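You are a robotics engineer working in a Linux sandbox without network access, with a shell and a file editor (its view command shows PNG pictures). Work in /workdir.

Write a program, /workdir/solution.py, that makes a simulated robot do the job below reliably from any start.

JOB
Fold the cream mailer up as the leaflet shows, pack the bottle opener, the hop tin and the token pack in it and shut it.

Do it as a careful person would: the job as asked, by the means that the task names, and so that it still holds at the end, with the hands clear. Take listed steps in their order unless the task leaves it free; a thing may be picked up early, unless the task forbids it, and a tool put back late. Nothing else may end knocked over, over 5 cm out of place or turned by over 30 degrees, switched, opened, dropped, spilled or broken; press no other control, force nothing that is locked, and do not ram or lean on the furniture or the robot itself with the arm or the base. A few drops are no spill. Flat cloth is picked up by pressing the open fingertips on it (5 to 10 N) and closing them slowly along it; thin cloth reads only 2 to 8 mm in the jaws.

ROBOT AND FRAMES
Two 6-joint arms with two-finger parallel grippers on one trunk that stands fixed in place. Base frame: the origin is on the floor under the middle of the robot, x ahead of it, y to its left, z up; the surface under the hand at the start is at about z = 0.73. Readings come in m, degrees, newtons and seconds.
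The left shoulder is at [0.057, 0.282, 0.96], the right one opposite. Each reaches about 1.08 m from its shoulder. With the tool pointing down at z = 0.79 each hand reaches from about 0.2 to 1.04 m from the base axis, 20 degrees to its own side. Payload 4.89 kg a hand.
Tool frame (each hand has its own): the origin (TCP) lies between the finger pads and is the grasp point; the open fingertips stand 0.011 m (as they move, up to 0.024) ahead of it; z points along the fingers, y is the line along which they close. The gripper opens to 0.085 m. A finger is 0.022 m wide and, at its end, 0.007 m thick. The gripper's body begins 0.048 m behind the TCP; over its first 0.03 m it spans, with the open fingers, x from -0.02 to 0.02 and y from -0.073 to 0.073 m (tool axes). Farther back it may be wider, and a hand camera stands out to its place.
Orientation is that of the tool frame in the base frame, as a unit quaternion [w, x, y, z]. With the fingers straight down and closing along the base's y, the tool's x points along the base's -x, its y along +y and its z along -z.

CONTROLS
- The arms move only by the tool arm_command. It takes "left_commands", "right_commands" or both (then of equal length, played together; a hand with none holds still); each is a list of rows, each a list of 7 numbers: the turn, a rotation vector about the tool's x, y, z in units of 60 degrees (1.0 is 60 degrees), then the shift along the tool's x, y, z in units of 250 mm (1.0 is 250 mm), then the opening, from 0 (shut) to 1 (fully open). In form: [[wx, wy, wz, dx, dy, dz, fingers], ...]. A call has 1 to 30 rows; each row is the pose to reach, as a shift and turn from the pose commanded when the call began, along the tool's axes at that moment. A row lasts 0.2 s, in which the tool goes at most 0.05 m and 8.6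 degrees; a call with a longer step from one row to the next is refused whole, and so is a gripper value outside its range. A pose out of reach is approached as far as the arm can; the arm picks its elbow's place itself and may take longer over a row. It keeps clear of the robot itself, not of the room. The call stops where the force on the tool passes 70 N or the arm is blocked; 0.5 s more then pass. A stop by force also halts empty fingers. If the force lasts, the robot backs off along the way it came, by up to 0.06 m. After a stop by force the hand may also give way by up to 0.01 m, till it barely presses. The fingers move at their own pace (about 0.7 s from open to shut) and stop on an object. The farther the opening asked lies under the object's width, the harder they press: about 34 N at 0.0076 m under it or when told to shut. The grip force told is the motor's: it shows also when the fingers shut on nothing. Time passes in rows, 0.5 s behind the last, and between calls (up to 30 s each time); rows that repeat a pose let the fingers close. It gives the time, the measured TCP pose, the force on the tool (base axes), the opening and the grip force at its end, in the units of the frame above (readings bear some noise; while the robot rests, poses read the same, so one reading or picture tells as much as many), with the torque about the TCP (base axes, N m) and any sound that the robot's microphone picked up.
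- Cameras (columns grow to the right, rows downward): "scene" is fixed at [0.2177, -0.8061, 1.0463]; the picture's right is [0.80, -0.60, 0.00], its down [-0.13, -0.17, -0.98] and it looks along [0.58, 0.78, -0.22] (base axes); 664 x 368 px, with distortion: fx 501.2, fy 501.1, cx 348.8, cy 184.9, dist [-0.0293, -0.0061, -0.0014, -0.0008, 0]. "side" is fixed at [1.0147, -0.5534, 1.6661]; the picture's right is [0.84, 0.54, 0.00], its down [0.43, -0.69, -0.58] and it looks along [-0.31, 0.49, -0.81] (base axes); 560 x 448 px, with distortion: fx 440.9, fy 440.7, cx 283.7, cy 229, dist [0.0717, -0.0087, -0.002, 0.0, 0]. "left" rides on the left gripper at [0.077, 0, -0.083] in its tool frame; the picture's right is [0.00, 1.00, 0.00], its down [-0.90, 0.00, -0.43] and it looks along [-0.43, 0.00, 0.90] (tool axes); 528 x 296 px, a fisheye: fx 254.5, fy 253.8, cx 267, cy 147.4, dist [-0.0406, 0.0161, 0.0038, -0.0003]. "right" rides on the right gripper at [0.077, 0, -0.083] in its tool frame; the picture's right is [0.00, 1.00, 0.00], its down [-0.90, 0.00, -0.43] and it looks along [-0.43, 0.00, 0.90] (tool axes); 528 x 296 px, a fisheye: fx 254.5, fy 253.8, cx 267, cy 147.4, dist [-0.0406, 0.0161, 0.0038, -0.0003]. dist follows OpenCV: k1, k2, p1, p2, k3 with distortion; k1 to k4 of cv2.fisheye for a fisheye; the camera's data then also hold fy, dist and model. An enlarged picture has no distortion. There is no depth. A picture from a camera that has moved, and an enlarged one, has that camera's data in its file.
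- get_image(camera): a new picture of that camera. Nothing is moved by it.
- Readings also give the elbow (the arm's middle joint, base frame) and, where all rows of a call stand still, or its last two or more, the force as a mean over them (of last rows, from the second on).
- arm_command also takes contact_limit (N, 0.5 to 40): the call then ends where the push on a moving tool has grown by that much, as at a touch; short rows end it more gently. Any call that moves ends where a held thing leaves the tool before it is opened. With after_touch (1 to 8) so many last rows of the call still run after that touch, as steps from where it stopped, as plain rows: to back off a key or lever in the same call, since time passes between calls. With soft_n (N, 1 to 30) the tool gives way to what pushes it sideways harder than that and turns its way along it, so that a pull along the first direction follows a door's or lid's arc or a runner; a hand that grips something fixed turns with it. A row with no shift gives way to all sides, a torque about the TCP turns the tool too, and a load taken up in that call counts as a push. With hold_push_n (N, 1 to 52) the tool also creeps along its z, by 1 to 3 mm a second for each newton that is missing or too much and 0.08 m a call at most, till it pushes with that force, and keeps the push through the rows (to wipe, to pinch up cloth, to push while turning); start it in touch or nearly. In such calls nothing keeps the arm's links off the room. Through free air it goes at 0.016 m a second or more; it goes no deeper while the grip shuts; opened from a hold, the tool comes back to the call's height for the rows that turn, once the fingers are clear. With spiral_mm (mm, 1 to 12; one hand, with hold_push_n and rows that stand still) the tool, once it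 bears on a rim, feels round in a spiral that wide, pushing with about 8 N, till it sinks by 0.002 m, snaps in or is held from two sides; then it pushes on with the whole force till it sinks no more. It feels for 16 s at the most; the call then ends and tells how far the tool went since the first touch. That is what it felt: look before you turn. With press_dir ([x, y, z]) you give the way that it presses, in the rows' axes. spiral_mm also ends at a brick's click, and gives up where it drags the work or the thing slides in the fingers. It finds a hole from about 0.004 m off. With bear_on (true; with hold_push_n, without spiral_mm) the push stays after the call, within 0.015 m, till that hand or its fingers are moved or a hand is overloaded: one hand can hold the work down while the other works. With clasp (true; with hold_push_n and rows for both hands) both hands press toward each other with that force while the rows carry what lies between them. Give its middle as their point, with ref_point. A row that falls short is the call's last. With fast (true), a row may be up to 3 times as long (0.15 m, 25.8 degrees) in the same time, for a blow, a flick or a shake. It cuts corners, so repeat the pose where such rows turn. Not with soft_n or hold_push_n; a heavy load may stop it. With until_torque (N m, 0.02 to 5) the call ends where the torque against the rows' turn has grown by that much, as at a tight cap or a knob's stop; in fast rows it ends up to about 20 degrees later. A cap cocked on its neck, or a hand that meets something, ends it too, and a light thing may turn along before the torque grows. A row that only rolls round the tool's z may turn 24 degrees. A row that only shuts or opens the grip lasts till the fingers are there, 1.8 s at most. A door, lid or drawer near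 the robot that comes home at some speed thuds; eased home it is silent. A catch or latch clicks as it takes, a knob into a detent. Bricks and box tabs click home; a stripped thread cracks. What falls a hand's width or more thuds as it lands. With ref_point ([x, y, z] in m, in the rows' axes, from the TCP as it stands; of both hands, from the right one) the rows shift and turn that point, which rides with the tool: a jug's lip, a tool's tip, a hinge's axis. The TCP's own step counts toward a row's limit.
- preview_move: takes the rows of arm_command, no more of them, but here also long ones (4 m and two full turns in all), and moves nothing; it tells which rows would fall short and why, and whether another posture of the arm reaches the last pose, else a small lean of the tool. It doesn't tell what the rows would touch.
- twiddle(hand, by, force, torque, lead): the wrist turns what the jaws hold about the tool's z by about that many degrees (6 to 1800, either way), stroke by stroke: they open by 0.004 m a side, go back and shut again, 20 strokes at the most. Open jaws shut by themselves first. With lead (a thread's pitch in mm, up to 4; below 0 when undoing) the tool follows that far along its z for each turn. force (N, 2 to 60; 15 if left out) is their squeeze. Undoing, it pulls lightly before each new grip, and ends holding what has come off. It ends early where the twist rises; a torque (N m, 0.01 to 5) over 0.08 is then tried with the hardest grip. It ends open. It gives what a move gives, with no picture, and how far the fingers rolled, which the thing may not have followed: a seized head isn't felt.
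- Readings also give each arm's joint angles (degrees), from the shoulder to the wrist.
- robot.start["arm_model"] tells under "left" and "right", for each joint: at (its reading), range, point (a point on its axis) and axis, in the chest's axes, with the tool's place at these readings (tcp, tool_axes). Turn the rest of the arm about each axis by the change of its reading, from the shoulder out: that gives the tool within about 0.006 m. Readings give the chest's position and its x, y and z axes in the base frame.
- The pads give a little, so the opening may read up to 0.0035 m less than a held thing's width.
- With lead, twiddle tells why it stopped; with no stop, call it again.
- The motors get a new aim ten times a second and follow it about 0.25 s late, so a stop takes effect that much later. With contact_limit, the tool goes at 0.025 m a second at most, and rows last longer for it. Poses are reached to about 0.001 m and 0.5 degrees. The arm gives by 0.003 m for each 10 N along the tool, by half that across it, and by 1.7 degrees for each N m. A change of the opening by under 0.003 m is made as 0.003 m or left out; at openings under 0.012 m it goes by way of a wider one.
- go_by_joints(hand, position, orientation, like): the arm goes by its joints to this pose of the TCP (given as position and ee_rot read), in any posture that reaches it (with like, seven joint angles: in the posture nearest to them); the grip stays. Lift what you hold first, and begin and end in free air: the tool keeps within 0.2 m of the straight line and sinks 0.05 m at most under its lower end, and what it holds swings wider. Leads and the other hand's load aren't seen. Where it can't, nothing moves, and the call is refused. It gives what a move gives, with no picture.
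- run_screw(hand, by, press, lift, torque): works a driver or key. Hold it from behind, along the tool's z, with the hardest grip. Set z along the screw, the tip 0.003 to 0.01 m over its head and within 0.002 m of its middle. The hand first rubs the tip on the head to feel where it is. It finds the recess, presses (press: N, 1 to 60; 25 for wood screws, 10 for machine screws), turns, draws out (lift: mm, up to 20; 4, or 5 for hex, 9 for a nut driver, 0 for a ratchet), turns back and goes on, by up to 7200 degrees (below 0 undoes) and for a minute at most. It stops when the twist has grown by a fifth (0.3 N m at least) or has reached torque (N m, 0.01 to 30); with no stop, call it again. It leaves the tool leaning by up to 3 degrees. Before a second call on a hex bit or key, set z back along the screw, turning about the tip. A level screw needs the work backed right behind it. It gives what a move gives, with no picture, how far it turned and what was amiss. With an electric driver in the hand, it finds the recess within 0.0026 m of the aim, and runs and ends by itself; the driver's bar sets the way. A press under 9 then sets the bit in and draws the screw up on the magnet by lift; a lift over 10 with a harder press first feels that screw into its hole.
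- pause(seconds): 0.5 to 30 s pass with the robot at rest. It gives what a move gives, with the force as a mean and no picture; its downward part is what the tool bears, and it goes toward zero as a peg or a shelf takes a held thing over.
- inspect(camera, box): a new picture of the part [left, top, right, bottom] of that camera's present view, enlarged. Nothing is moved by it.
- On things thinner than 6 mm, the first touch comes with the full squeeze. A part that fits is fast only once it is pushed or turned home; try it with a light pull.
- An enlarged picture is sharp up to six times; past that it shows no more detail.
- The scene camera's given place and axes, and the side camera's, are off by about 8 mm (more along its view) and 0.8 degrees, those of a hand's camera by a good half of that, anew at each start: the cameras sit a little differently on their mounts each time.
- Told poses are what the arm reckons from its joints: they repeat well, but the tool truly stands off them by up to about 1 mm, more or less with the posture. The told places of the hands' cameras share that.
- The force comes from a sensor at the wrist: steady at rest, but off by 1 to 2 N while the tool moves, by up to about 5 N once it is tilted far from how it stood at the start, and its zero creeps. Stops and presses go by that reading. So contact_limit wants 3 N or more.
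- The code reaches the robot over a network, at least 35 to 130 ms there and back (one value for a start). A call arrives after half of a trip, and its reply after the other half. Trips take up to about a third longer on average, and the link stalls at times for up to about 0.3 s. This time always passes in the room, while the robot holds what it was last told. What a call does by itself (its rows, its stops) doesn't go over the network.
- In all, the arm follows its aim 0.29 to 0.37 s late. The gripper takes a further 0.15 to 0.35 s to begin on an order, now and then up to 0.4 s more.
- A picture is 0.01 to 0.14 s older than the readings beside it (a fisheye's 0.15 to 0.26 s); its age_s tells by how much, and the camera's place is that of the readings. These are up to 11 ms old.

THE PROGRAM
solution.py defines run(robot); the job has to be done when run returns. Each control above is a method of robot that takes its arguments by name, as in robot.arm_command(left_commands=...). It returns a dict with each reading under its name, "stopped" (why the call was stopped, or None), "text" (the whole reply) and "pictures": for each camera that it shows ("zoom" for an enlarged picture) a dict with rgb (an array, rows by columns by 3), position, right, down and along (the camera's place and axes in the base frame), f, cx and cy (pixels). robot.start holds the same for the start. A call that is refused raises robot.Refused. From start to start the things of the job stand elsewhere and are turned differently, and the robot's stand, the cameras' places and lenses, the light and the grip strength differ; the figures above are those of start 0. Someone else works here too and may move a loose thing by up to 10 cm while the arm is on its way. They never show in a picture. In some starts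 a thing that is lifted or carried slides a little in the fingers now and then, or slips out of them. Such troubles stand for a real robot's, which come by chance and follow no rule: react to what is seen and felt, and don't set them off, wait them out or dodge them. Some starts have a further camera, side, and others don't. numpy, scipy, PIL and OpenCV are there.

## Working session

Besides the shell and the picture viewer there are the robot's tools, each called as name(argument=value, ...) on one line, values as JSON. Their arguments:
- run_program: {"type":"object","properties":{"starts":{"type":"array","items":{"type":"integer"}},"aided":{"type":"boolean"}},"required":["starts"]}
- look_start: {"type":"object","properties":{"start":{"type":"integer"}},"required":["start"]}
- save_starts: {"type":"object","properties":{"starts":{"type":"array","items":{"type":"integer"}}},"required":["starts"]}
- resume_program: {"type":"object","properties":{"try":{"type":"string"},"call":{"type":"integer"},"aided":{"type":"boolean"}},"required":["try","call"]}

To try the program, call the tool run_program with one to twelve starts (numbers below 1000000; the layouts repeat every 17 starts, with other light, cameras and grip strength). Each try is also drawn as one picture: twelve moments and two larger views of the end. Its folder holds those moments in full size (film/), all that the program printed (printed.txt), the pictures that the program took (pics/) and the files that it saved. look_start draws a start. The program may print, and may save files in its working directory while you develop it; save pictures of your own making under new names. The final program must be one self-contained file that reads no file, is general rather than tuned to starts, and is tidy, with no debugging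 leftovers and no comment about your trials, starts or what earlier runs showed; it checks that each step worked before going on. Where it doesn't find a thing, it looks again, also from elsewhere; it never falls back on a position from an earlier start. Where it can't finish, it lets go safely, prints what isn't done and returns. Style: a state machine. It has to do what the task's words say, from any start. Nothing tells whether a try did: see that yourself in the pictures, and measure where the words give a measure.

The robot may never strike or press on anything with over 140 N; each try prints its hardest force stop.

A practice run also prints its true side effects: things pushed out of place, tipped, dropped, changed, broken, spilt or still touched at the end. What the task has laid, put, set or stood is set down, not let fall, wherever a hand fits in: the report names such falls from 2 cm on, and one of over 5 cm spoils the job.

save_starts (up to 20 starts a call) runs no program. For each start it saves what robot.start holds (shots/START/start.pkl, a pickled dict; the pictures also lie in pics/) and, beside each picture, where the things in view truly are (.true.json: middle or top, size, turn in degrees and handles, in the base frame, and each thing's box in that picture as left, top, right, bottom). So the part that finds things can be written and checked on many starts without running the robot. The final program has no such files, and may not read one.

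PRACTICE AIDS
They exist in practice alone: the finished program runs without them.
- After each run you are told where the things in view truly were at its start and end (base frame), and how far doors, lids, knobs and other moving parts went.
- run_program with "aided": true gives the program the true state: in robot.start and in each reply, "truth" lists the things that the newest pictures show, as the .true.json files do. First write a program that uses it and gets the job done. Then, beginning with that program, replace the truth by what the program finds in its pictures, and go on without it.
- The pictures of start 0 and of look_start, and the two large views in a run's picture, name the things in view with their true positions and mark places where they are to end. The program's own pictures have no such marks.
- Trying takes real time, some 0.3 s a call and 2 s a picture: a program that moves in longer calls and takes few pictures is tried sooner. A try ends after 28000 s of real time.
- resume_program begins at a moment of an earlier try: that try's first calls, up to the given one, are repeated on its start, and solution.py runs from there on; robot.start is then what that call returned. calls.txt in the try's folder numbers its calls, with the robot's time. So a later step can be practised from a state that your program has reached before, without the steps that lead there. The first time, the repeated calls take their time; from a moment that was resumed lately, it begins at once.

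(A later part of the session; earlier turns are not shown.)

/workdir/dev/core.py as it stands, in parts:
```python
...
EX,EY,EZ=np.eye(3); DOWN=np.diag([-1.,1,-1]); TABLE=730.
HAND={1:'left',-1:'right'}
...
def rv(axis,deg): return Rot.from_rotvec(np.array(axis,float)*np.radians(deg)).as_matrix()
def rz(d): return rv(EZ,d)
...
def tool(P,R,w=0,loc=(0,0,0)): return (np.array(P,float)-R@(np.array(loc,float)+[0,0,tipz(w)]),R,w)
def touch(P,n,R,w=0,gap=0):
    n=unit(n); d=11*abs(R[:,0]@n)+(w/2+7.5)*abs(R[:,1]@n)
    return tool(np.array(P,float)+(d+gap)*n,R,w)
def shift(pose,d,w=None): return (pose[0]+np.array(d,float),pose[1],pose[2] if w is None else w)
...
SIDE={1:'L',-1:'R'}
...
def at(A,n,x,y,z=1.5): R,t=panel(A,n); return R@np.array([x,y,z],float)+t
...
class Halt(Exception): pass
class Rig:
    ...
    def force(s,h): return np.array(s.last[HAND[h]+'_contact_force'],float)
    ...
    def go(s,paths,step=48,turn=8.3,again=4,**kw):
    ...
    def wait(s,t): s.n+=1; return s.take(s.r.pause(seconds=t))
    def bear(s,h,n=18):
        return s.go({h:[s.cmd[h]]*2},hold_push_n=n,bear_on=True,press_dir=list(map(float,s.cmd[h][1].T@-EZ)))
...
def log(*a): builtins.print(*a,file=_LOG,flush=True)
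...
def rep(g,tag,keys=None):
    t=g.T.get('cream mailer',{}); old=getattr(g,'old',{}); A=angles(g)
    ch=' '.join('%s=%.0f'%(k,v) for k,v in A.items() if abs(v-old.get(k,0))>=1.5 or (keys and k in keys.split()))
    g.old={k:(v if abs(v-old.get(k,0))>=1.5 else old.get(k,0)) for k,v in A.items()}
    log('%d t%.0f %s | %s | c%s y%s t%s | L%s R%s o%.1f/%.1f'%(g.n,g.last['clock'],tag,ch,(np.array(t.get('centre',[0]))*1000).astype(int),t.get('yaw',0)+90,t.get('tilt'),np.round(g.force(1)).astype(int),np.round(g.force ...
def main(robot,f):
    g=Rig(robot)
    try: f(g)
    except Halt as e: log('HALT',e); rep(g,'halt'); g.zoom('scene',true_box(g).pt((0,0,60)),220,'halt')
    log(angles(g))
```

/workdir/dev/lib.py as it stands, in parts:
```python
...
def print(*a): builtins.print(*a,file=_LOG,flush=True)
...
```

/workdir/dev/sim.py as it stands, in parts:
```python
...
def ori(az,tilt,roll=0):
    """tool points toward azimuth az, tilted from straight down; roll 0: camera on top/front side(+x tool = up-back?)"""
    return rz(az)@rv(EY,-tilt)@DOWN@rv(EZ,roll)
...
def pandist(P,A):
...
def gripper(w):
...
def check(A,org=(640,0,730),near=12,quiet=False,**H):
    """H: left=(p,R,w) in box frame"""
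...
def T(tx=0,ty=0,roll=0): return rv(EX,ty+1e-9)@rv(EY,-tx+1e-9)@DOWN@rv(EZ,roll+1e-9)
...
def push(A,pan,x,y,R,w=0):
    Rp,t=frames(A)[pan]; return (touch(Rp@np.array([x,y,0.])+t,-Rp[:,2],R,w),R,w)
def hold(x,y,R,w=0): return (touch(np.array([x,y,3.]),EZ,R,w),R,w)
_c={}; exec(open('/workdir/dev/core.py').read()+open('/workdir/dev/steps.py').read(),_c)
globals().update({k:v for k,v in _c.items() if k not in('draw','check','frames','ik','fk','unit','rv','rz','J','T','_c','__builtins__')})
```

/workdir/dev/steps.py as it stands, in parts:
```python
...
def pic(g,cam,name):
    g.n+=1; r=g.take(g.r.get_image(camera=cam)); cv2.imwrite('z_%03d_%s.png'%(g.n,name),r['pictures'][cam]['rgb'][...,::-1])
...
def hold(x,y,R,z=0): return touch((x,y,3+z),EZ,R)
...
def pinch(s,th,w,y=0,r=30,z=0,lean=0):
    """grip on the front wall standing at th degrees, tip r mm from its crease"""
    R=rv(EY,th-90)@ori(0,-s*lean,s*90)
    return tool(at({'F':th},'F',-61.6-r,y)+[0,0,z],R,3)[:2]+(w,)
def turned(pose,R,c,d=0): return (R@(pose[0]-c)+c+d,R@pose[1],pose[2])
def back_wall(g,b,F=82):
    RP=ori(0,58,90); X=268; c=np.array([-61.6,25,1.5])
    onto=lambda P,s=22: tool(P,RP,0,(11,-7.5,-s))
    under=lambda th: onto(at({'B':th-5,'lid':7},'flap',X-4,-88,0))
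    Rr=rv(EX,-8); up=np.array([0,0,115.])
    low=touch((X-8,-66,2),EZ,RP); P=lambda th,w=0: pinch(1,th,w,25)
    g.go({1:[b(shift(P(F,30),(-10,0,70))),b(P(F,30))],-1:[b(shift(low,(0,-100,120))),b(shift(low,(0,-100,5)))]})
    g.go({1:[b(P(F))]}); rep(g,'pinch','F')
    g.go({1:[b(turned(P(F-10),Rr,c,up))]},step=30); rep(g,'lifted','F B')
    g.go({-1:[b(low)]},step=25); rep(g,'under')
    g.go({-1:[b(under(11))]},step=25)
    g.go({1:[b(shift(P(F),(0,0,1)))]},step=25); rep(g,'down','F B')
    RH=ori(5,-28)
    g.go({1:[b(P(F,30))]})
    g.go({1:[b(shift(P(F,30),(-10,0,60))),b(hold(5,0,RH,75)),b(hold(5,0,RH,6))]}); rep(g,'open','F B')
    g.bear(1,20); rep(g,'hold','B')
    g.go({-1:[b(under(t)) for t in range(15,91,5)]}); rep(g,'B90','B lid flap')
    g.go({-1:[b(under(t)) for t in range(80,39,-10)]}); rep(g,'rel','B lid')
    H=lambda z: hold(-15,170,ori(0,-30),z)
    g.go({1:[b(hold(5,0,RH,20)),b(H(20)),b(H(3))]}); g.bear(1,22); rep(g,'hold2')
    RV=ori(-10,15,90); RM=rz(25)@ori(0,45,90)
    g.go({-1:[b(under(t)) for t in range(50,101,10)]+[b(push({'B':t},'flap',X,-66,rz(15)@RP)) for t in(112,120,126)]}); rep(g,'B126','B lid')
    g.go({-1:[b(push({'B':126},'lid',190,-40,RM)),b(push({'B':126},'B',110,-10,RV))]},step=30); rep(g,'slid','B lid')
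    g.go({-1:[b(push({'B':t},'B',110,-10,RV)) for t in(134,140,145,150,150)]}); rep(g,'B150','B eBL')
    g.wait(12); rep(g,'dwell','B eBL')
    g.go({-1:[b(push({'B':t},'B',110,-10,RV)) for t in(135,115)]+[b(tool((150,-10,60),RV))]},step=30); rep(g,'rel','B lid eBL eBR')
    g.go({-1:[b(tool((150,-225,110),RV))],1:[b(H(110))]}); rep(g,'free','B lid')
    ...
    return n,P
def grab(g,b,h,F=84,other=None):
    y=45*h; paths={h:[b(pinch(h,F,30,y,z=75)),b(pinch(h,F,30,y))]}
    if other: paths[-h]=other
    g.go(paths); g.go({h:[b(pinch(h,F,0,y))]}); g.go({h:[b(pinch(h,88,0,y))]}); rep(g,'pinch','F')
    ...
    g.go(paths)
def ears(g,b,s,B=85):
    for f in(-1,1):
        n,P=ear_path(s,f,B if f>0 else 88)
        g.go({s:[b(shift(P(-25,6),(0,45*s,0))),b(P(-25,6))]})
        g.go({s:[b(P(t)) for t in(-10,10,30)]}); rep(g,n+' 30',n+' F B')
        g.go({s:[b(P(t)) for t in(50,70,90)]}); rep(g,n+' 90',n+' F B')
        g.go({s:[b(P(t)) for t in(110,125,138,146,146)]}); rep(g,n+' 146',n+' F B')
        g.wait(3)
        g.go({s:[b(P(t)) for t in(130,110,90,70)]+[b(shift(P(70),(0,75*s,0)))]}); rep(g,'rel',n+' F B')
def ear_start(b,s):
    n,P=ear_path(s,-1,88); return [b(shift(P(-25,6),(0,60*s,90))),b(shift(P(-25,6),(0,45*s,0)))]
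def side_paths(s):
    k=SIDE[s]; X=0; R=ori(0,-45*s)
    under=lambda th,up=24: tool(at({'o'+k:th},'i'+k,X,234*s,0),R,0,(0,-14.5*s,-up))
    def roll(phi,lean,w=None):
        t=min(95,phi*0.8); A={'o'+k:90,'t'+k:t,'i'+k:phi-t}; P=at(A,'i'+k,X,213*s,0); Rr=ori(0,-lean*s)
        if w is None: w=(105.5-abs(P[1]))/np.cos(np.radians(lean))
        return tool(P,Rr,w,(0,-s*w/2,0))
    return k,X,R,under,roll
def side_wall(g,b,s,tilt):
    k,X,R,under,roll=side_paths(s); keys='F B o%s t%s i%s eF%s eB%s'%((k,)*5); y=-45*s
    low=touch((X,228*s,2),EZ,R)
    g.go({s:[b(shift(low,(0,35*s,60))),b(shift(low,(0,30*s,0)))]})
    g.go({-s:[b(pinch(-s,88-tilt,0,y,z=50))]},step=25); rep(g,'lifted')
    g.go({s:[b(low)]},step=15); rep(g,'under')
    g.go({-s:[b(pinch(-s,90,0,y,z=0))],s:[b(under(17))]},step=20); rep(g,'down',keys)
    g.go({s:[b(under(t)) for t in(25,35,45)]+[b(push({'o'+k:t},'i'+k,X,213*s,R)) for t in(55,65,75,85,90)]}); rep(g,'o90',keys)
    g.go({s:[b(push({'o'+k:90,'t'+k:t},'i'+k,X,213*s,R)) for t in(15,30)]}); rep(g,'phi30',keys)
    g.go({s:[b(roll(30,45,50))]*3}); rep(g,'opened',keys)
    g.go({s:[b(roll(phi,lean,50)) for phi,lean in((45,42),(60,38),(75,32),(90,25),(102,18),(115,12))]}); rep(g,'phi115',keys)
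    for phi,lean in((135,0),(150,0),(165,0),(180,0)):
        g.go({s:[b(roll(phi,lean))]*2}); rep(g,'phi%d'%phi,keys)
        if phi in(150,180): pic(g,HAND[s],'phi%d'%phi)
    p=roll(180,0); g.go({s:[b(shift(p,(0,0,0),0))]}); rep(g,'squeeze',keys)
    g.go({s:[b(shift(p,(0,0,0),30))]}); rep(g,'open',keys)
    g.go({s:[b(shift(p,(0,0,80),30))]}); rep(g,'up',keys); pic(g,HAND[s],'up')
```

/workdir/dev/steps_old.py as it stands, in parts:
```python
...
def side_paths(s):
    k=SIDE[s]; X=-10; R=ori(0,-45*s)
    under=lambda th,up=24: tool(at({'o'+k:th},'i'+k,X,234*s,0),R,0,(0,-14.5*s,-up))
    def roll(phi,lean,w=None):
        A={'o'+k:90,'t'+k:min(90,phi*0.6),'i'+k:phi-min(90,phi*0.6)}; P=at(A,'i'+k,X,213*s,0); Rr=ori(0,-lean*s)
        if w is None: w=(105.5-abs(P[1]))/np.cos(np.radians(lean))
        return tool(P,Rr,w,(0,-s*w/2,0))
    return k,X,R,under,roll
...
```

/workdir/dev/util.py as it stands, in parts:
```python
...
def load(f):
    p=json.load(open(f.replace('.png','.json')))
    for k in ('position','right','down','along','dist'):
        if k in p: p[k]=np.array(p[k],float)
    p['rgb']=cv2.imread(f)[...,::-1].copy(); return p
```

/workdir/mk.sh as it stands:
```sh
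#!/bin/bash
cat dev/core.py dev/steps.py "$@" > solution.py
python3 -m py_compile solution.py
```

run_program(starts=[1,18], aided=true)

```text
start 1: the program ran to its end; ended at 166 s after 85 calls; force stops 1, the hardest at 93 N; side effects: gift front is still touched; gift left side is still touched; gift left inner is still touched; picture: runs/021_start1/film.png
truly, at the start (base frame, m): cream mailer middle [0.666, 0.11, 0.731], turned -88.0 degrees; bottle opener middle [0.716, 0.437, 0.739], turned 91.0 degrees; cream mailer inside top [0.67, 0.11, 0.733], turned -88.0 degrees; hop tin middle [0.805, 0.394, 0.739], turned -58.0 degrees; token pack middle [0.705, -0.196, 0.739], turned -145.0 degrees; cream mailer left inner wall middle [0.66, 0.314, 0.731], turned to 0.0 degrees (shut 90.0, open 0.0); cream mailer left wall top middle [0.661, 0.279, 0.731], turned to 0.0 degrees (shut 90.0, open 0.0); cream mailer right front ear middle [0.578, -0.02, 0.731], turned to -0.0 degrees (shut 90.0, open 0.0); cream mailer left outer wall middle [0.662, 0.245, 0.731], turned to 0.0 degrees (shut 90.0, open 0.0); cream mailer right wall top middle [0.671, -0.06, 0.731], turned to 0.0 degrees (shut 90.0, open 0.0); cream mailer left front ear middle [0.57, 0.234, 0.731], turned to -0.0 degrees (shut 90.0, open 0.0); cream mailer right inner wall middle [0.672, -0.095, 0.731], turned to 0.0 degrees (shut 90.0, open 0.0); cream mailer left back ear middle [0.754, 0.24, 0.731], turned to 0.0 degrees (shut 90.0, open 0.0); cream mailer right outer wall middle [0.67, -0.025, 0.731], turned to 0.0 degrees (shut 90.0, open 0.0); cream mailer front wall middle [0.573, 0.107, 0.731], turned to 0.0 degrees (shut 90.0, open 0.0); cream mailer left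 lid wing middle [0.848, 0.23, 0.731], turned to 0.0 degrees (shut 90.0, open 0.0)
truly, at the end (base frame, m): cream mailer middle [0.591, 0.066, 0.731], turned -91.0 degrees; bottle opener middle [0.716, 0.437, 0.739], turned 91.0 degrees; cream mailer inside top [0.595, 0.066, 0.733], turned -91.0 degrees; hop tin middle [0.805, 0.394, 0.739], turned -58.0 degrees; token pack middle [0.705, -0.196, 0.739], turned -145.0 degrees; cream mailer left wall top middle [0.593, 0.169, 0.798], turned to 16.9 degrees (shut 90.0, open 0.0); cream mailer left inner wall middle [0.592, 0.142, 0.785], turned to 104.2 degrees (shut 90.0, open 0.0); cream mailer left outer wall middle [0.593, 0.17, 0.763], turned to 89.4 degrees (shut 90.0, open 0.0); cream mailer front wall middle [0.529, 0.067, 0.763], turned to 88.8 degrees (shut 90.0, open 0.0); cream mailer left front ear middle [0.558, 0.167, 0.762], turned to 89.5 degrees (shut 90.0, open 0.0); cream mailer left back ear middle [0.639, 0.166, 0.769], turned to 89.3 degrees (shut 90.0, open 0.0); cream mailer right front ear middle [0.555, -0.037, 0.762], turned to 80.8 degrees (shut 90.0, open 0.0); cream mailer left lid wing middle [0.68, 0.172, 0.854], turned to 49.4 degrees (shut 90.0, open 0.0); cream mailer right outer wall middle [0.589, -0.069, 0.732], turned to 0.3 degrees (shut 90.0, open 0.0); cream mailer back wall middle [0.664, 0.065, 0.761], turned to 70.1 degrees (shut 90.0, open 0.0); cream mailer right back ear middle [0.636, -0.04, 0.769], turned to 76.9 degrees (shut 90.0, open 0.0)
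truly, parts that move: cream mailer left inner wall turns from 90 (shut) to 0 (open) degrees: 0 at the start, 0 to 107.1 on the way, 104.2 at the end; cream mailer left wall top turns from 90 (shut) to 0 (open) degrees: 0 at the start, 0 to 24.5 on the way, 16.9 at the end; cream mailer right front ear turns from 90 (shut) to 0 (open) degrees: -0 at the start, -11.7 to 142.3 on the way, 80.8 at the end; cream mailer left outer wall turns from 90 (shut) to 0 (open) degrees: 0 at the start, -0.3 to 90.4 on the way, 89.4 at the end; cream mailer right wall top turns from 90 (shut) to 0 (open) degrees: 0 at the start, 0 to 1.2 on the way, 1.1 at the end; cream mailer left front ear turns from 90 (shut) to 0 (open) degrees: -0 at the start, -11.7 to 147.3 on the way, 89.5 at the end; cream mailer right inner wall turns from 90 (shut) to 0 (open) degrees: 0 at the start, 0 to 1 on the way, 1 at the end; cream mailer left back ear turns from 90 (shut) to 0 (open) degrees: 0 at the start, -17 to 137.5 on the way, 89.3 at the end

start 18: the program ran to its end; ended at 166 s after 88 calls; force stops 0; side effects: gift front is still touched; picture: runs/021_start18/film.png
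truly, at the start (base frame, m): cream mailer middle [0.666, 0.11, 0.731], turned -88.0 degrees; bottle opener middle [0.716, 0.437, 0.739], turned 91.0 degrees; cream mailer inside top [0.67, 0.11, 0.733], turned -88.0 degrees; hop tin middle [0.805, 0.394, 0.739], turned -58.0 degrees; token pack middle [0.705, -0.196, 0.739], turned -145.0 degrees; cream mailer right inner wall middle [0.672, -0.095, 0.731], turned to 0.0 degrees (shut 90.0, open 0.0); cream mailer right wall top middle [0.671, -0.06, 0.731], turned to 0.0 degrees (shut 90.0, open 0.0); cream mailer right outer wall middle [0.67, -0.025, 0.731], turned to 0.0 degrees (shut 90.0, open 0.0); cream mailer right front ear middle [0.578, -0.02, 0.731], turned to -0.0 degrees (shut 90.0, open 0.0); cream mailer right back ear middle [0.761, -0.015, 0.731], turned to 0.0 degrees (shut 90.0, open 0.0); cream mailer right lid wing middle [0.855, 0.0, 0.731], turned to 0.0 degrees (shut 90.0, open 0.0); cream mailer front wall middle [0.573, 0.107, 0.731], turned to 0.0 degrees (shut 90.0, open 0.0); cream mailer back wall middle [0.759, 0.112, 0.731], turned to -0.0 degrees (shut 90.0, open 0.0); cream mailer left inner wall middle [0.66, 0.314, 0.731], turned to 0.0 degrees (shut 90.0, open 0.0); cream mailer left wall top middle [0.661, 0.279, 0.731], turned to 0.0 degrees (shut 90.0, open 0.0); cream mailer lid middle [0.85, 0.115, 0.731], turned to -0.0 degrees (shut 90.0, open 0.0)
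truly, at the end (base frame, m): cream mailer middle [0.589, 0.065, 0.732], turned -90.0 degrees; bottle opener middle [0.716, 0.437, 0.739], turned 91.0 degrees; cream mailer inside top [0.593, 0.065, 0.733], turned -90.0 degrees; hop tin middle [0.805, 0.394, 0.739], turned -58.0 degrees; token pack middle [0.705, -0.196, 0.739], turned -145.0 degrees; cream mailer front wall middle [0.527, 0.065, 0.763], turned to 89.9 degrees (shut 90.0, open 0.0); cream mailer left inner wall middle [0.589, 0.187, 0.807], turned to 63.6 degrees (shut 90.0, open 0.0); cream mailer right front ear middle [0.555, -0.038, 0.762], turned to 83.1 degrees (shut 90.0, open 0.0); cream mailer left lid wing middle [0.663, 0.174, 0.856], turned to 46.0 degrees (shut 90.0, open 0.0); cream mailer left wall top middle [0.588, 0.21, 0.783], turned to 26.5 degrees (shut 90.0, open 0.0); cream mailer left front ear middle [0.554, 0.166, 0.762], turned to 86.8 degrees (shut 90.0, open 0.0); cream mailer left back ear middle [0.631, 0.171, 0.767], turned to 78.2 degrees (shut 90.0, open 0.0); cream mailer left outer wall middle [0.588, 0.189, 0.756], turned to 49.9 degrees (shut 90.0, open 0.0); cream mailer right outer wall middle [0.589, -0.07, 0.732], turned to 0.6 degrees (shut 90.0, open 0.0); cream mailer right back ear middle [0.632, -0.041, 0.767], turned to 76.9 degrees (shut 90.0, open 0.0); cream mailer lid middle [0.679, 0.065, 0.851], turned to 0.0 degrees (shut 90.0, open 0.0)
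truly, parts that move: cream mailer right inner wall turns from 90 (shut) to 0 (open) degrees: 0 at the start, 0 to 1.1 on the way, 1.1 at the end; cream mailer right wall top turns from 90 (shut) to 0 (open) degrees: 0 at the start, 0 to 1.1 on the way, 1.1 at the end; cream mailer right outer wall turns from 90 (shut) to 0 (open) degrees: 0 at the start, -1.8 to 2.2 on the way, 0.6 at the end; cream mailer right front ear turns from 90 (shut) to 0 (open) degrees: -0 at the start, -11.7 to 146 on the way, 83.1 at the end; cream mailer right back ear turns from 90 (shut) to 0 (open) degrees: 0 at the start, -11.6 to 135.8 on the way, 76.9 at the end; cream mailer right lid wing turns from 90 (shut) to 0 (open) degrees: 0 at the start, -0.8 to 84.6 on the way, 46.4 at the end; cream mailer front wall turns from 90 (shut) to 0 (open) degrees: 0 at the start, 0 to 140.5 on the way, 89.9 at the end; cream mailer back wall turns from 90 (shut) to 0 (open) degrees: -0 at the start, -0 to 141.5 on the way, 76.5 at the end
```

```bash
cd /workdir; ls runs | tail -3; for d in $(ls -d runs/* | tail -2); do echo == $d; cat $d/log.txt; done
```

```text
020_start1
021_start1
021_start18
== runs/021_start1
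Box(665.9,109.7,1.7)
2 t4 caged |  | c[666 110 731] y2.0 t0 | L[-1  1  2] R[ 2 -1  4] o0.0/0.0
3 t5 moved |  | c[587  59 732] y-1.0 t0 | L[0 0 0] R[2 1 3] o0.0/0.0
4 t6 up |  | c[586  59 732] y-1.0 t0 | L[0 0 0] R[0 0 0] o0.0/0.0
Box(586.4,59.4,-1.2)
7 t10 hold |  | c[587  59 731] y-1.0 t0 | L[-5  0 14] R[1 0 0] o0.0/0.0
8 t13 F30 | F=24 | c[588  59 731] y-1.0 t0 | L[-3  0 20] R[-4 -1 -3] o0.0/0.0
9 t16 F146 | F=140 eFL=-10 eFR=-10 | c[589  59 731] y-1.0 t0 | L[-1  0 22] R[-7 -1  4] o0.0/0.0
10 t29 dwell | F=140 eFL=-12 eFR=-12 | c[589  59 731] y-1.0 t0 | L[ 0  0 22] R[-6  0  4] o0.0/0.0
11 t30 rel | F=84 eFL=-1 eFR=-1 | c[589  59 731] y-1.0 t0 | L[ 0  1 22] R[ 0 -1  0] o0.0/0.0
12 t32 free | F=84 | c[588  60 732] y-1.0 t0 | L[-1  0  0] R[ 0 -1  0] o0.0/0.0
Box(588.4,59.6,-0.8)
15 t37 pinch | F=82 | c[589  60 732] y-1.0 t0 | L[-1  0  0] R[-1  0  1] o2.7/0.0
16 t39 lifted | F=54 B=0 | c[586  57 832] y-1.0 t20 | L[-1 -1  0] R[-1 -1  1] o2.7/0.0
17 t40 under | F=48 B=8 lid=11 wR=17 | c[580  67 821] y1.0 t26 | L[-8  4  2] R[ 5 -6  1] o3.2/0.0
19 t43 down | F=86 B=1 lid=1 oR=2 wR=1 | c[590  62 739] y0.0 t5 | L[-1  1  4] R[-1 -1  0] o3.2/0.0
21 t48 open | F=83 B=2 oR=1 | c[589  63 736] y0.0 t4 | L[-2  0  0] R[-1 -1  1] o0.0/0.0
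22 t49 hold | B=6 lid=4 | c[589  63 731] y0.0 t0 | L[-1  0  7] R[-1  0  0] o0.0/0.0
23 t53 B90 | B=86 lid=10 flap=0 | c[589  63 731] y0.0 t0 | L[-5  1 20] R[ 0 -1  0] o0.0/0.0
24 t55 rel | B=38 lid=1 | c[589  63 731] y0.0 t0 | L[-5  1 20] R[-1 -1  0] o0.0/0.0
26 t58 hold2 |  | c[589  64 732] y1.0 t0 | L[-5 -2 19] R[ 0 -1  0] o0.0/0.0
27 t61 B126 | B=38 lid=7 | c[589  64 732] y1.0 t0 | L[-5 -2 22] R[-1 -1  1] o0.0/0.0
28 t63 slid | B=124 lid=1 | c[589  64 732] y0.0 t0 | L[-5 -3 23] R[0 0 3] o0.0/0.0
29 t64 B150 | B=140 eBL=-7 eBR=-6 | c[588  64 731] y0.0 t0 | L[-5 -1 23] R[ 7 -1  9] o0.0/0.0
30 t77 dwell | B=144 eBL=-17 eBR=-17 | c[587  64 731] y0.0 t0 | L[-5 -2 23] R[ 4 -1  6] o0.0/0.0
31 t79 rel | B=84 lid=1 eBL=-5 eBR=-5 | c[587  64 732] y0.0 t0 | L[-5 -2 23] R[-1  0  0] o0.0/0.0
32 t82 free | B=84 lid=1 | c[587  64 732] y0.0 t0 | L[-1  0  0] R[-1  0  0] o0.0/0.0
Box(587.5,63.9,-0.2)
36 t89 pinch | F=88 B=82 | c[588  64 732] y0.0 t0 | L[0 0 1] R[ 0 -1  1] o2.7/0.0
38 t91 eFR 30 | F=88 B=81 eFR=27 | c[588  64 732] y0.0 t0 | L[1 0 1] R[-3 -1  0] o3.2/0.0
39 t93 eFR 90 | F=88 B=80 eFR=87 | c[587  64 732] y0.0 t0 | L[0 0 1] R[-1 -1  0] o3.2/0.0
40 t94 eFR 146 | F=88 B=80 eFR=142 | c[587  64 732] y-1.0 t0 | L[-1  1  0] R[-1 -2  0] o2.7/0.0
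42 t100 rel | F=88 B=80 eFR=81 | c[587  63 732] y0.0 t0 | L[0 0 1] R[-1 -1  0] o2.7/0.0
44 t104 eBR 30 | F=88 B=92 eBR=16 | c[586  63 732] y-1.0 t0 | L[-1  1  0] R[ 0 -2  1] o3.2/0.0
45 t105 eBR 90 | F=89 B=90 eBR=82 oR=-2 wR=38 | c[589  67 734] y2.0 t1 | L[0 4 2] R[ 0 -5  1] o3.6/0.0
46 t106 eBR 146 | F=88 B=80 eBR=135 wR=84 | c[589  66 732] y1.0 t0 | L[0 3 1] R[-1 -4  1] o3.2/0.0
48 t112 rel | F=88 B=80 eBR=77 wR=47 | c[587  63 732] y0.0 t0 | L[0 0 1] R[-1  0  1] o2.7/0.0
Box(587.3,62.9,-0.4)
55 t124 pinch | F=88 oR=0 | c[588  63 732] y0.0 t0 | L[-2 -1  0] R[0 0 0] o0.0/2.7
57 t126 eFL 30 | F=88 B=79 eFL=26 | c[589  63 732] y-1.0 t0 | L[-4  0  0] R[2 0 0] o0.0/3.2
58 t127 eFL 90 | F=88 B=79 eFL=89 | c[588  63 732] y-1.0 t0 | L[-2  2  0] R[ 1  0 -1] o0.0/3.2
59 t129 eFL 146 | F=88 B=79 eFL=147 | c[588  63 732] y0.0 t0 | L[0 1 0] R[-1 -1  0] o0.0/2.7
61 t134 rel | F=88 B=79 eFL=84 | c[588  64 732] y0.0 t0 | L[-1  0  0] R[0 0 0] o0.0/2.7
63 t138 eBL 30 | F=90 B=92 eBL=14 | c[587  64 733] y0.0 t1 | L[1 1 0] R[-2  0  0] o0.0/3.2
64 t140 eBL 90 | F=92 B=89 eBL=82 wL=36 | c[590  59 738] y-3.0 t4 | L[-1  4 -1] R[ 0 -5  1] o0.0/4.0
65 t141 eBL 146 | F=89 B=80 eBL=137 wL=86 | c[589  61 734] y-2.0 t1 | L[-2  3  0] R[ 0 -2  2] o0.0/3.2
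67 t148 rel | F=88 B=79 eBL=78 wL=48 | c[588  63 732] y-1.0 t0 | L[-1  0  0] R[0 0 1] o0.0/2.7
Box(587.9,63.1,-0.7)
70 t150 lifted | F=55 B=76 | c[582  64 757] y0.0 t23 | L[-1  0  0] R[ 0  0 -1] o0.0/2.7
71 t151 under | F=58 oL=3 | c[581  57 757] y0.0 t22 | L[ 3 14 -2] R[ -5 -13   1] o0.0/3.2
72 t152 down | F=90 B=75 eFL=84 eBL=78 oL=10 tL=6 iL=6 | c[588  62 732] y-1.0 t0 | L[-2  1  0] R[1 0 1] o0.0/3.2
73 t155 o90 | F=90 B=69 eFL=89 eBL=88 oL=86 tL=4 iL=3 wL=82 | c[588  62 732] y-1.0 t0 | L[-1  2 -1] R[ 0 -2  0] o0.0/3.2
74 t156 phi30 | F=90 B=68 eFL=90 eBL=92 oL=90 tL=18 iL=14 wL=50 | c[588  62 732] y-1.0 t0 | L[-1  2  0] R[ 0 -2  0] o0.0/3.2
75 t157 opened | F=90 B=68 eFL=90 eBL=92 oL=90 tL=20 iL=13 | c[588  62 732] y-1.0 t0 | L[-2  2  1] R[ 0 -1  0] o50.0/3.2
76 t159 phi115 | F=90 B=68 eFL=91 eBL=93 oL=90 tL=24 iL=87 | c[588  62 731] y-1.0 t0 | L[-1 -1 11] R[ 0 -2 -1] o52.4/3.2
77 t160 phi135 | F=90 B=68 eFL=90 eBL=90 oL=90 tL=16 iL=102 | c[589  62 731] y-1.0 t0 | L[-6 -4 26] R[ 2  1 -4] o48.0/3.2
78 t161 phi150 | F=90 B=69 eFL=90 eBL=89 oL=90 tL=15 iL=103 | c[589  62 731] y-1.0 t0 | L[ -7 -13  37] R[ 2  2 -3] o47.2/3.2
80 t162 phi165 | F=89 B=69 eFL=90 eBL=89 oL=90 tL=15 iL=104 | c[590  65 731] y-1.0 t0 | L[ -6 -20  41] R[ 4  7 -4] o48.0/3.2
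  stop: stopped in row 2 (left hand): the held thing left the tool; the commanded pose is now the measured one
82 t165 phi180 | F=89 B=70 eFL=90 eBL=89 oL=90 tL=15 iL=107 | c[590  66 731] y-1.0 t0 | L[ -9 -25  57] R[ 3  4 -4] o37.6/2.7
  stop: stopped in row 1 (left hand): the force on the tool passed its limit at 93 N (the readings are from after the 
HALT stopped in row 1 (left hand): the force on the tool passed its limit at 93 N (the readings are from after the stop); the commanded pose is now the measured one
84 t166 halt | B=70 iL=104 | c[591  66 731] y-1.0 t0 | L[ 0 -1  8] R[ 0 -1  2] o38.0/2.7
{'F': 88.8, 'B': 70.1, 'lid': 0.2, 'flap': 0.1, 'eFL': 89.5, 'eBL': 89.3, 'oL': 89.4, 'tL': 17.0, 'iL': 104.0, 'wL': 49.4, 'eFR': 80.8, 'eBR': 76.9, 'oR': 0.3, 'tR': 1.1, 'iR': 1.0, 'wR': 46.6}
== runs/021_start18
Box(665.9,109.6,1.7)
2 t4 caged |  | c[666 110 731] y2.0 t0 | L[-2  1  6] R[ 1 -1  3] o0.0/0.0
3 t5 moved |  | c[587  60 732] y-1.0 t0 | L[1 4 6] R[0 1 0] o0.0/0.0
4 t6 up |  | c[587  60 732] y-1.0 t0 | L[ 0 -1  0] R[0 0 0] o0.0/0.0
Box(586.8,60.1,-1.4)
7 t10 hold |  | c[587  60 731] y-1.0 t0 | L[-5  1 20] R[1 1 1] o0.0/0.0
8 t13 F30 | F=26 | c[588  60 731] y-1.0 t0 | L[-1  0 22] R[-5  0 -2] o0.0/0.0
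9 t16 F146 | F=140 eFL=-10 eFR=-10 | c[589  60 731] y-1.0 t0 | L[ 1 -1 21] R[-7  3  5] o0.0/0.0
10 t29 dwell | F=140 eFL=-12 eFR=-12 | c[589  60 731] y-1.0 t0 | L[ 2 -1 21] R[-5  1  4] o0.0/0.0
11 t30 rel | F=84 eFL=-1 eFR=-1 | c[589  60 731] y-1.0 t0 | L[ 1  1 21] R[0 1 0] o0.0/0.0
12 t32 free | F=84 | c[589  60 731] y-1.0 t0 | L[1 0 0] R[1 2 1] o0.0/0.0
Box(588.6,60.0,-0.9)
15 t37 pinch | F=82 | c[588  60 732] y-1.0 t0 | L[0 0 0] R[-1  2  0] o3.0/0.0
16 t38 lifted | F=55 B=0 | c[585  58 831] y-1.0 t19 | L[ 0  1 -1] R[-1  3  0] o3.0/0.0
17 t40 under | F=49 B=6 lid=10 wR=15 | c[580  67 822] y2.0 t25 | L[-8  6  0] R[ 6 -4  0] o3.3/0.0
19 t42 down | F=86 B=1 lid=1 oR=2 wR=-1 | c[589  62 738] y0.0 t5 | L[0 2 5] R[-1  2 -1] o3.3/0.0
21 t48 open | F=83 B=2 oR=1 | c[587  63 736] y0.0 t4 | L[0 0 1] R[-1  2  0] o0.0/0.0
22 t49 hold | B=6 lid=4 | c[587  63 731] y0.0 t0 | L[2 0 6] R[-1  3  0] o0.0/0.0
23 t53 B90 | B=85 lid=10 flap=0 | c[587  63 731] y0.0 t0 | L[ 0  1 19] R[0 1 0] o0.0/0.0
24 t54 rel | B=38 lid=1 | c[587  63 731] y0.0 t0 | L[-1  1 20] R[-1  2  1] o0.0/0.0
26 t57 hold2 |  | c[587  64 732] y1.0 t0 | L[-3 -4 20] R[-1  2  0] o0.0/0.0
27 t61 B126 | B=38 lid=6 | c[587  64 732] y1.0 t0 | L[-3 -1 21] R[-1  1  0] o0.0/0.0
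28 t63 slid | B=121 lid=1 | c[587  64 731] y1.0 t0 | L[-3 -2 22] R[1 0 2] o0.0/0.0
29 t64 B150 | B=139 eBL=-5 eBR=-5 | c[586  64 731] y0.0 t0 | L[-3 -1 21] R[5 1 9] o0.0/0.0
30 t77 dwell | B=142 eBL=-12 eBR=-12 | c[586  64 731] y0.0 t0 | L[-3 -1 21] R[4 0 7] o0.0/0.0
31 t79 rel | B=82 lid=1 eBL=-0 eBR=-0 | c[586  64 732] y0.0 t0 | L[-3 -1 22] R[-1  0 -1] o0.0/0.0
32 t80 free | B=82 lid=1 | c[585  65 732] y0.0 t0 | L[1 0 0] R[-1  0  0] o0.0/0.0
Box(585.4,64.6,0.2)
36 t87 pinch | F=87 B=80 | c[587  65 732] y1.0 t0 | L[ 0 -1  0] R[0 3 0] o3.0/0.0
38 t90 eFR 30 | F=88 B=78 eFR=24 | c[588  66 732] y1.0 t0 | L[1 0 0] R[-2  1 -1] o3.3/0.0
39 t91 eFR 90 | F=88 B=78 eFR=87 | c[587  66 732] y1.0 t0 | L[ 0  1 -1] R[-2  1  1] o3.3/0.0
40 t93 eFR 146 | F=88 B=78 eFR=146 | c[587  65 732] y1.0 t0 | L[-1  1  0] R[-1  1  0] o3.0/0.0
42 t98 rel | F=88 B=77 eFR=83 | c[587  65 732] y1.0 t0 | L[0 0 0] R[0 2 0] o3.0/0.0
44 t101 eBR 30 | F=90 B=92 eBR=17 | c[586  64 734] y0.0 t2 | L[-1  0  0] R[-1  1  0] o3.3/0.0
45 t103 eBR 90 | F=90 B=87 eBR=82 oR=-2 wR=36 | c[588  68 736] y3.0 t3 | L[-1  4  2] R[ 0 -2  0] o3.3/0.0
46 t104 eBR 146 | F=88 B=78 eBR=135 wR=84 | c[588  67 733] y2.0 t1 | L[0 3 0] R[-1 -1  1] o3.3/0.0
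48 t110 rel | F=88 B=78 eBR=77 wR=46 | c[587  65 733] y1.0 t1 | L[0 1 1] R[-2  3  0] o3.0/0.0
Box(586.9,64.7,0.7)
55 t122 pinch | F=88 oR=0 | c[588  64 732] y0.0 t0 | L[2 3 1] R[0 0 1] o0.0/3.0
57 t124 eFL 30 | F=88 B=77 eFL=24 | c[589  64 732] y0.0 t0 | L[0 1 0] R[2 0 0] o0.0/3.3
58 t125 eFL 90 | F=88 B=76 eFL=87 | c[588  64 732] y0.0 t0 | L[2 2 0] R[ 1 -1  0] o0.0/3.3
59 t127 eFL 146 | F=88 B=76 eFL=145 | c[588  65 732] y1.0 t0 | L[4 2 1] R[ 0 -1  0] o0.0/3.0
61 t132 rel | F=88 B=76 eFL=83 | c[588  65 732] y1.0 t0 | L[2 1 1] R[0 0 0] o0.0/3.0
63 t135 eBL 30 | F=90 B=91 eBL=14 | c[587  66 733] y1.0 t1 | L[4 1 1] R[-1  0  0] o0.0/3.3
64 t137 eBL 90 | F=90 B=87 eBL=80 wL=33 | c[590  62 737] y-2.0 t3 | L[2 6 0] R[-1 -6  2] o0.0/3.7
65 t138 eBL 146 | F=88 B=77 eBL=137 wL=84 | c[589  63 733] y-1.0 t1 | L[2 4 1] R[ 0 -3  1] o0.0/3.3
67 t144 rel | F=88 B=76 eBL=78 wL=46 | c[588  65 733] y0.0 t1 | L[2 0 1] R[0 0 1] o0.0/3.0
Box(587.8,65.1,0.5)
70 t146 lifted | F=55 B=75 | c[583  67 758] y1.0 t24 | L[2 1 1] R[ 1  0 -1] o0.0/3.0
71 t147 under | oL=2 | c[583  66 758] y1.0 t24 | L[2 2 1] R[ 1  0 -1] o0.0/3.0
72 t148 down | F=90 B=74 eFL=83 eBL=78 oL=9 tL=5 iL=5 | c[589  65 733] y0.0 t1 | L[1 2 1] R[1 0 0] o0.0/3.0
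73 t151 o90 | F=90 B=73 eFL=89 eBL=88 oL=84 tL=7 iL=6 | c[589  65 733] y0.0 t1 | L[2 2 1] R[0 0 2] o0.0/3.0
74 t152 phi30 | F=90 B=73 eFL=90 eBL=92 oL=90 tL=17 iL=13 | c[589  65 733] y0.0 t1 | L[2 4 1] R[ 0 -2  1] o0.0/3.3
75 t153 opened | F=90 B=73 eFL=90 eBL=92 oL=90 tL=20 iL=12 | c[589  65 733] y0.0 t1 | L[1 2 2] R[ 1 -2  0] o50.3/3.3
76 t155 phi115 | F=90 B=73 eFL=90 eBL=94 oL=90 tL=35 iL=83 | c[589  64 732] y0.0 t0 | L[0 0 7] R[ 0  0 -2] o51.1/3.3
77 t156 phi135 | F=90 B=73 eFL=90 eBL=92 oL=90 tL=28 iL=99 | c[589  64 732] y0.0 t0 | L[-4 -4 18] R[ 1  0 -2] o40.3/3.3
78 t157 phi150 | F=90 B=74 eFL=90 eBL=89 oL=89 tL=26 iL=105 | c[589  64 731] y0.0 t0 | L[-5 -8 30] R[ 2  0 -4] o36.6/3.3
80 t158 phi165 | F=90 B=74 eFL=90 eBL=89 oL=89 tL=25 iL=109 | c[589  65 732] y0.0 t0 | L[ -6 -16  35] R[ 3  3 -3] o35.2/3.3
81 t160 phi180 | F=89 B=75 eFL=90 eBL=89 oL=90 tL=28 iL=110 | c[590  67 732] y0.0 t0 | L[ -2 -22  33] R[ 5 11 -5] o33.3/3.0
83 t161 squeeze | F=89 B=75 eFL=90 eBL=89 oL=89 tL=30 iL=110 | c[590  68 732] y0.0 t0 | L[ -4 -22  30] R[ 4 12 -5] o32.6/3.0
  !! left hand out of reach, approached as far as the arm can row 1 (row 1: the arm can't take that pose from this posture; short by 0.0 m and 3.0 degrees)
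84 t164 open | F=90 B=76 eFL=90 eBL=89 oL=89 tL=31 iL=108 | c[589  66 732] y0.0 t0 | L[ 0 -2  1] R[2 3 0] o32.9/3.0
  stop: stopped in row 2 (left hand): the held thing left the tool; the commanded pose is now the measured one
86 t166 up | F=90 B=76 eFL=87 eBL=78 oL=50 tL=26 iL=64 | c[589  65 732] y0.0 t0 | L[0 0 0] R[0 1 0] o30.0/3.0
{'F': 89.9, 'B': 76.5, 'lid': 0.0, 'flap': 0.2, 'eFL': 86.8, 'eBL': 78.2, 'oL': 49.9, 'tL': 26.5, 'iL': 63.6, 'wL': 46.0, 'eFR': 83.1, 'eBR': 76.9, 'oR': 0.6, 'tR': 1.1, 'iR': 1.1, 'wR': 46.4}
```

```bash
cd /workdir; cat >> dev/sim.py <<'E'
def lerp(a,b,k):
    w=Rot.from_matrix(a[1].T@b[1]).as_rotvec(); return (a[0]+(b[0]-a[0])*k,a[1]@Rot.from_rotvec(w*k).as_matrix(),a[2]+(b[2]-a[2])*k)
def sweep(A,path,n=4,near=15,skip=()):
    """min distance of gripper to every panel along a path; A: dict or list of dicts"""
    best={}; low=1e9
    for i in range(len(path)-1):
        for k in np.linspace(0,1,n+1):
            p,R,w=lerp(path[i],path[i+1],k); P,lab=gripper(w); G=P@R.T+p; low=min(low,G[:,2].min())
            a=A if isinstance(A,dict) else {q:A[i].get(q,0)*(1-k)+A[i+1].get(q,0)*k for q in set(A[i])|set(A[i+1])}
            for nm,(d,j) in pandist(G,a).items():
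                if nm not in skip and d<best.get(nm,(near,))[0]: best[nm]=(d,lab[j],i+k)
    print('  low %.0f | '%low+', '.join('%s/%s %.1f@%.1f'%(l,nm,d,i) for nm,(d,l,i) in best.items()))
E
cat > t.py <<'E'
import sys; sys.path.insert(0,'dev')
from sim import *
s=-1
for name,tx,lean,r in(('old',lambda t:t/6-18,50,lambda t:140),('a',lambda t:np.interp(t,[-35,0,40,146],[-10,0,15,12]),50,lambda t:np.interp(t,[30,70],[146,140])),('b',lambda t:np.interp(t,[-35,0,40,146],[-10,3,20,14]),55,lambda t:np.interp(t,[30,70],[146,140]))):
  for B in(92,82):
    ts=[-35,-15,0,15,30,50,70,90,110,125,138,146]
    path=[push({'B':87,'eBR':t},'eBR',97,s*r(t),ori(tx(t),-lean*s)) for t in ts]
    print(name,B); sweep([{'B':B,'F':88,'eFR':82,'eBR':t} for t in ts],path)
print(check({'B':87,'F':88,'eFR':82,'eBR':146},(600,60,730),right=path[-1],left=pinch(1,88,0,45))[0].keys())
print(check({'B':87,'F':88,'eFR':82,'eBR':40},(600,60,730),right=path[4],left=pinch(1,88,0,45))[0].keys())
E
python3 t.py
```

```text
old 92
  low 26 | pad/eBR -1.5@10.2, cpl/wR 1.7@5.8, spr/eFR 14.1@10.0, spr/B 13.4@11.0, spr/lid 13.1@11.0
old 82
  low 26 | pad/eBR -1.5@1.8, cam/wR 6.0@11.0, spr/eFR 14.1@10.0
a 92
  low 28 | pad/eBR -1.5@10.0, spr/eFR 8.6@9.5, cam/wR 6.3@11.0
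a 82
  low 28 | fol/eBR -1.5@4.5, spr/eFR 8.6@9.5
b 92
  low 28 | pad/eBR -1.5@8.8, spr/eFR 6.2@9.5, cam/wR 14.1@11.0
b 82
  low 28 | pad/eBR -1.5@0.0, spr/eFR 6.2@9.5
  r q[  7  49 113 193  41  29] low pad 31 arm 81 | pad/eBR -0.0, spr/eFR 9.6, fol/eBR 5.8
  l q[ 20  29 113 144  91 -70] low pad 31 arm 175 | pad/F -1.5, fol/F 2.4
  HH 105 (cam-cpl) AA 218 AG 153
dict_keys(['right', 'left'])
  r q[ -1  48 115 188  37  20] low pad 30 arm 91 | pad/eBR 7.9, fol/eBR 9.9
  l q[ 20  29 113 144  91 -70] low pad 31 arm 175 | pad/F -1.5, fol/F 2.4
  HH 179 (cam-cpl) AA 290 AG 220
dict_keys(['right', 'left'])
```

```bash
cd /workdir; python3 - <<'E'
s=open('dev/steps.py').read()
a=s.index("def back_wall"); b=s.index("def grab")
s=s[:a]+'''def back_wall(g,b,F=82,deep=158,dwell=14):
    RP=rz(12)@ori(0,58,90); X=268
    onto=lambda P,s=22: tool(P,RP,0,(11,-7.5,-s))
    under=lambda th: onto(at({'B':th-5,'lid':7},'flap',X-4,-88,0))
    low=touch((X-8,-62,2),EZ,RP); P=lambda th,w=0: pinch(1,th,w,25)
    g.go({1:[b(shift(P(F,30),(-10,0,70))),b(P(F,30))],-1:[b(shift(low,(0,-100,120))),b(shift(low,(0,-100,5)))]})
    g.go({1:[b(P(F))]}); rep(g,'pinch','F')
    g.go({1:[b(turned(P(F-15),rv(EX,-14),np.array([0,200,0.])))]},step=30,turn=5); rep(g,'lifted','F B')
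    g.go({-1:[b(low)]},step=25); rep(g,'under')
    g.go({1:[b(shift(P(F-5),(0,0,1)))],-1:[b(under(11))]},step=25,turn=5); rep(g,'down','F B')
    RH=ori(5,-28)
    g.go({1:[b(P(F-5,30))]})
    g.go({1:[b(shift(P(F,30),(-10,0,60))),b(hold(5,0,RH,75)),b(hold(5,0,RH,8))]}); rep(g,'open','F B')
    g.bear(1,20)
    g.go({-1:[b(under(t)) for t in range(15,91,5)]}); rep(g,'B90','B lid flap')
    g.go({-1:[b(under(t)) for t in range(80,39,-10)]})
    H=lambda z: hold(-15,170,ori(0,-30),z)
    g.go({1:[b(hold(5,0,RH,20)),b(H(20)),b(H(3))]}); g.bear(1,22)
    RV=ori(-10,15,90); RM=rz(25)@ori(0,45,90)
    g.go({-1:[b(under(t)) for t in range(50,101,10)]+[b(push({'B':t},'flap',X,-66,RP)) for t in(112,120,126)]})
    g.go({-1:[b(push({'B':126},'lid',190,-40,RM)),b(push({'B':126},'B',110,-10,RV))]},step=30); rep(g,'slid','B lid')
    g.go({-1:[b(push({'B':t},'B',110,-10,RV)) for t in(134,140,145,150,154,deep,deep)]}); rep(g,'deep','B eBL')
    for k in range(int(dwell//14)): g.wait(14); rep(g,'dwell','B eBL')
    g.go({-1:[b(push({'B':t},'B',110,-10,RV)) for t in(135,115)]+[b(tool((150,-10,60),RV))]},step=30); rep(g,'rel','B lid eBL eBR')
    g.go({-1:[b(tool((150,-225,110),RV))],1:[b(H(110))]})
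def ear_path(s,f,W):
    """s side, f -1 front / +1 back"""
    wall='B' if f>0 else 'F'; n='e'+wall+SIDE[s]
    if f<0: P=lambda th,gap=0: push({wall:W,n:th},n,-97,s*140,ori(18-th/6,-50*s),gap=gap)
    else: P=lambda th,gap=0: push({wall:W,n:th},n,97,s*np.interp(th,[30,70],[146,140]),ori(np.interp(th,[-35,0,40,146],[-10,3,20,12]),-55*s),gap=gap)
    return n,P
'''+s[b:]
a=s.index("def ears"); b=s.index("def ear_start")
s=s[:a]+'''def ears(g,b,s,B=85):
    for f in(-1,1):
        n,P=ear_path(s,f,B if f>0 else 88); t0=-38 if f>0 else -25
        g.go({s:[b(shift(P(t0,6),(0,45*s,0))),b(P(t0,6))]+[b(P(t)) for t in(-15,0,15,30,50,70,90,110,125,138,146+3*f+3,146+3*f+3)]}); rep(g,n+' 146',n+' F B')
        g.wait(3)
        g.go({s:[b(P(t)) for t in(130,110,90,70)]+[b(shift(P(70),(0,75*s,0)))]}); rep(g,'rel',n+' F B')
'''+s[b:]
a=s.index("def side_wall")
s=s[:a].replace("k=SIDE[s]; X=0;","k=SIDE[s]; X=-10;")+'''def side_wall(g,b,s,first,nudge=False):
    k,X,R,under,roll=side_paths(s); keys='F B o%s t%s i%s eF%s eB%s'%((k,)*5); y=-45*s
    low=touch((X,226*s,2),EZ,R)
    if nudge:
        RN=ori(0,-50*s); N=lambda th: push({'B':th},'lid',232,75*s,RN)
        g.go({s:[b(shift(N(70),(0,120*s,0))),b(N(70)),b(N(94)),b(N(94)),b(N(75)),b(shift(N(75),(0,130*s,0))),b(shift(low,(0,35*s,110)))]}); rep(g,'nudged','B lid')
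    lifted=turned(pinch(-s,80 if first else 88,0,y),rv(EX,s*(6 if first else 7)),np.array([0,-s*(200 if first else 103),0.]))
    g.go({s:[b(shift(low,(0,35*s,60))),b(shift(low,(0,30*s,0)))],-s:[b(lifted)]},turn=6); rep(g,'lifted','B')
    g.go({s:[b(low)]},step=15)
    g.go({-s:[b(pinch(-s,89,0,y,z=0))],s:[b(under(17))]},step=20,turn=4); rep(g,'down',keys)
    g.go({s:[b(under(t)) for t in(25,35,45)]+[b(push({'o'+k:t},'i'+k,X,213*s,R)) for t in(55,65,75,85,90)]+[b(push({'o'+k:90,'t'+k:t},'i'+k,X,213*s,R)) for t in(15,30)]}); rep(g,'phi30',keys)
    g.go({s:[b(roll(30,45,50))]*3+[b(roll(phi,lean,50)) for phi,lean in((45,42),(60,38),(75,32),(90,25),(102,18),(115,12))]}); rep(g,'phi115',keys)
    for phi,lean in((135,0),(150,0),(165,0),(180,0)):
        g.go({s:[b(roll(phi,lean))]*2}); rep(g,'phi%d'%phi,keys)
        if np.linalg.norm(g.force(s))>30: raise Halt('jam')
    p=roll(180,0); g.go({s:[b(shift(p,(0,0,0),0))]}); rep(g,'squeeze',keys)
    g.go({s:[b(shift(p,(0,0,0),30))]}); rep(g,'open',keys)
    g.go({s:[b(shift(p,(0,0,80),30))]}); rep(g,'up',keys); pic(g,HAND[s],'up')
'''
open('dev/steps.py','w').write(s)
c=open('dev/core.py').read()
c=c.replace("def main(robot,f):\n    g=Rig(robot)\n","def main(robot,f):\n    g=Rig(robot); g.key=round(robot.start.get('pictures',{}).get('scene',{}).get('f',0),1); log(__import__('os').getcwd(),g.key)\n")
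open('dev/core.py','w').write(c)
E
python3 - <<'E'
import json,glob
for d in ('021_start1','021_start18'):
    f=sorted(glob.glob('/workdir/runs/%s/pics/*scene*.json'%d))[0]; print(f,json.load(open(f))['f'])
E
```

```text
/workdir/runs/021_start1/pics/000_scene.json 456.1
/workdir/runs/021_start18/pics/000_scene.json 501.2
```

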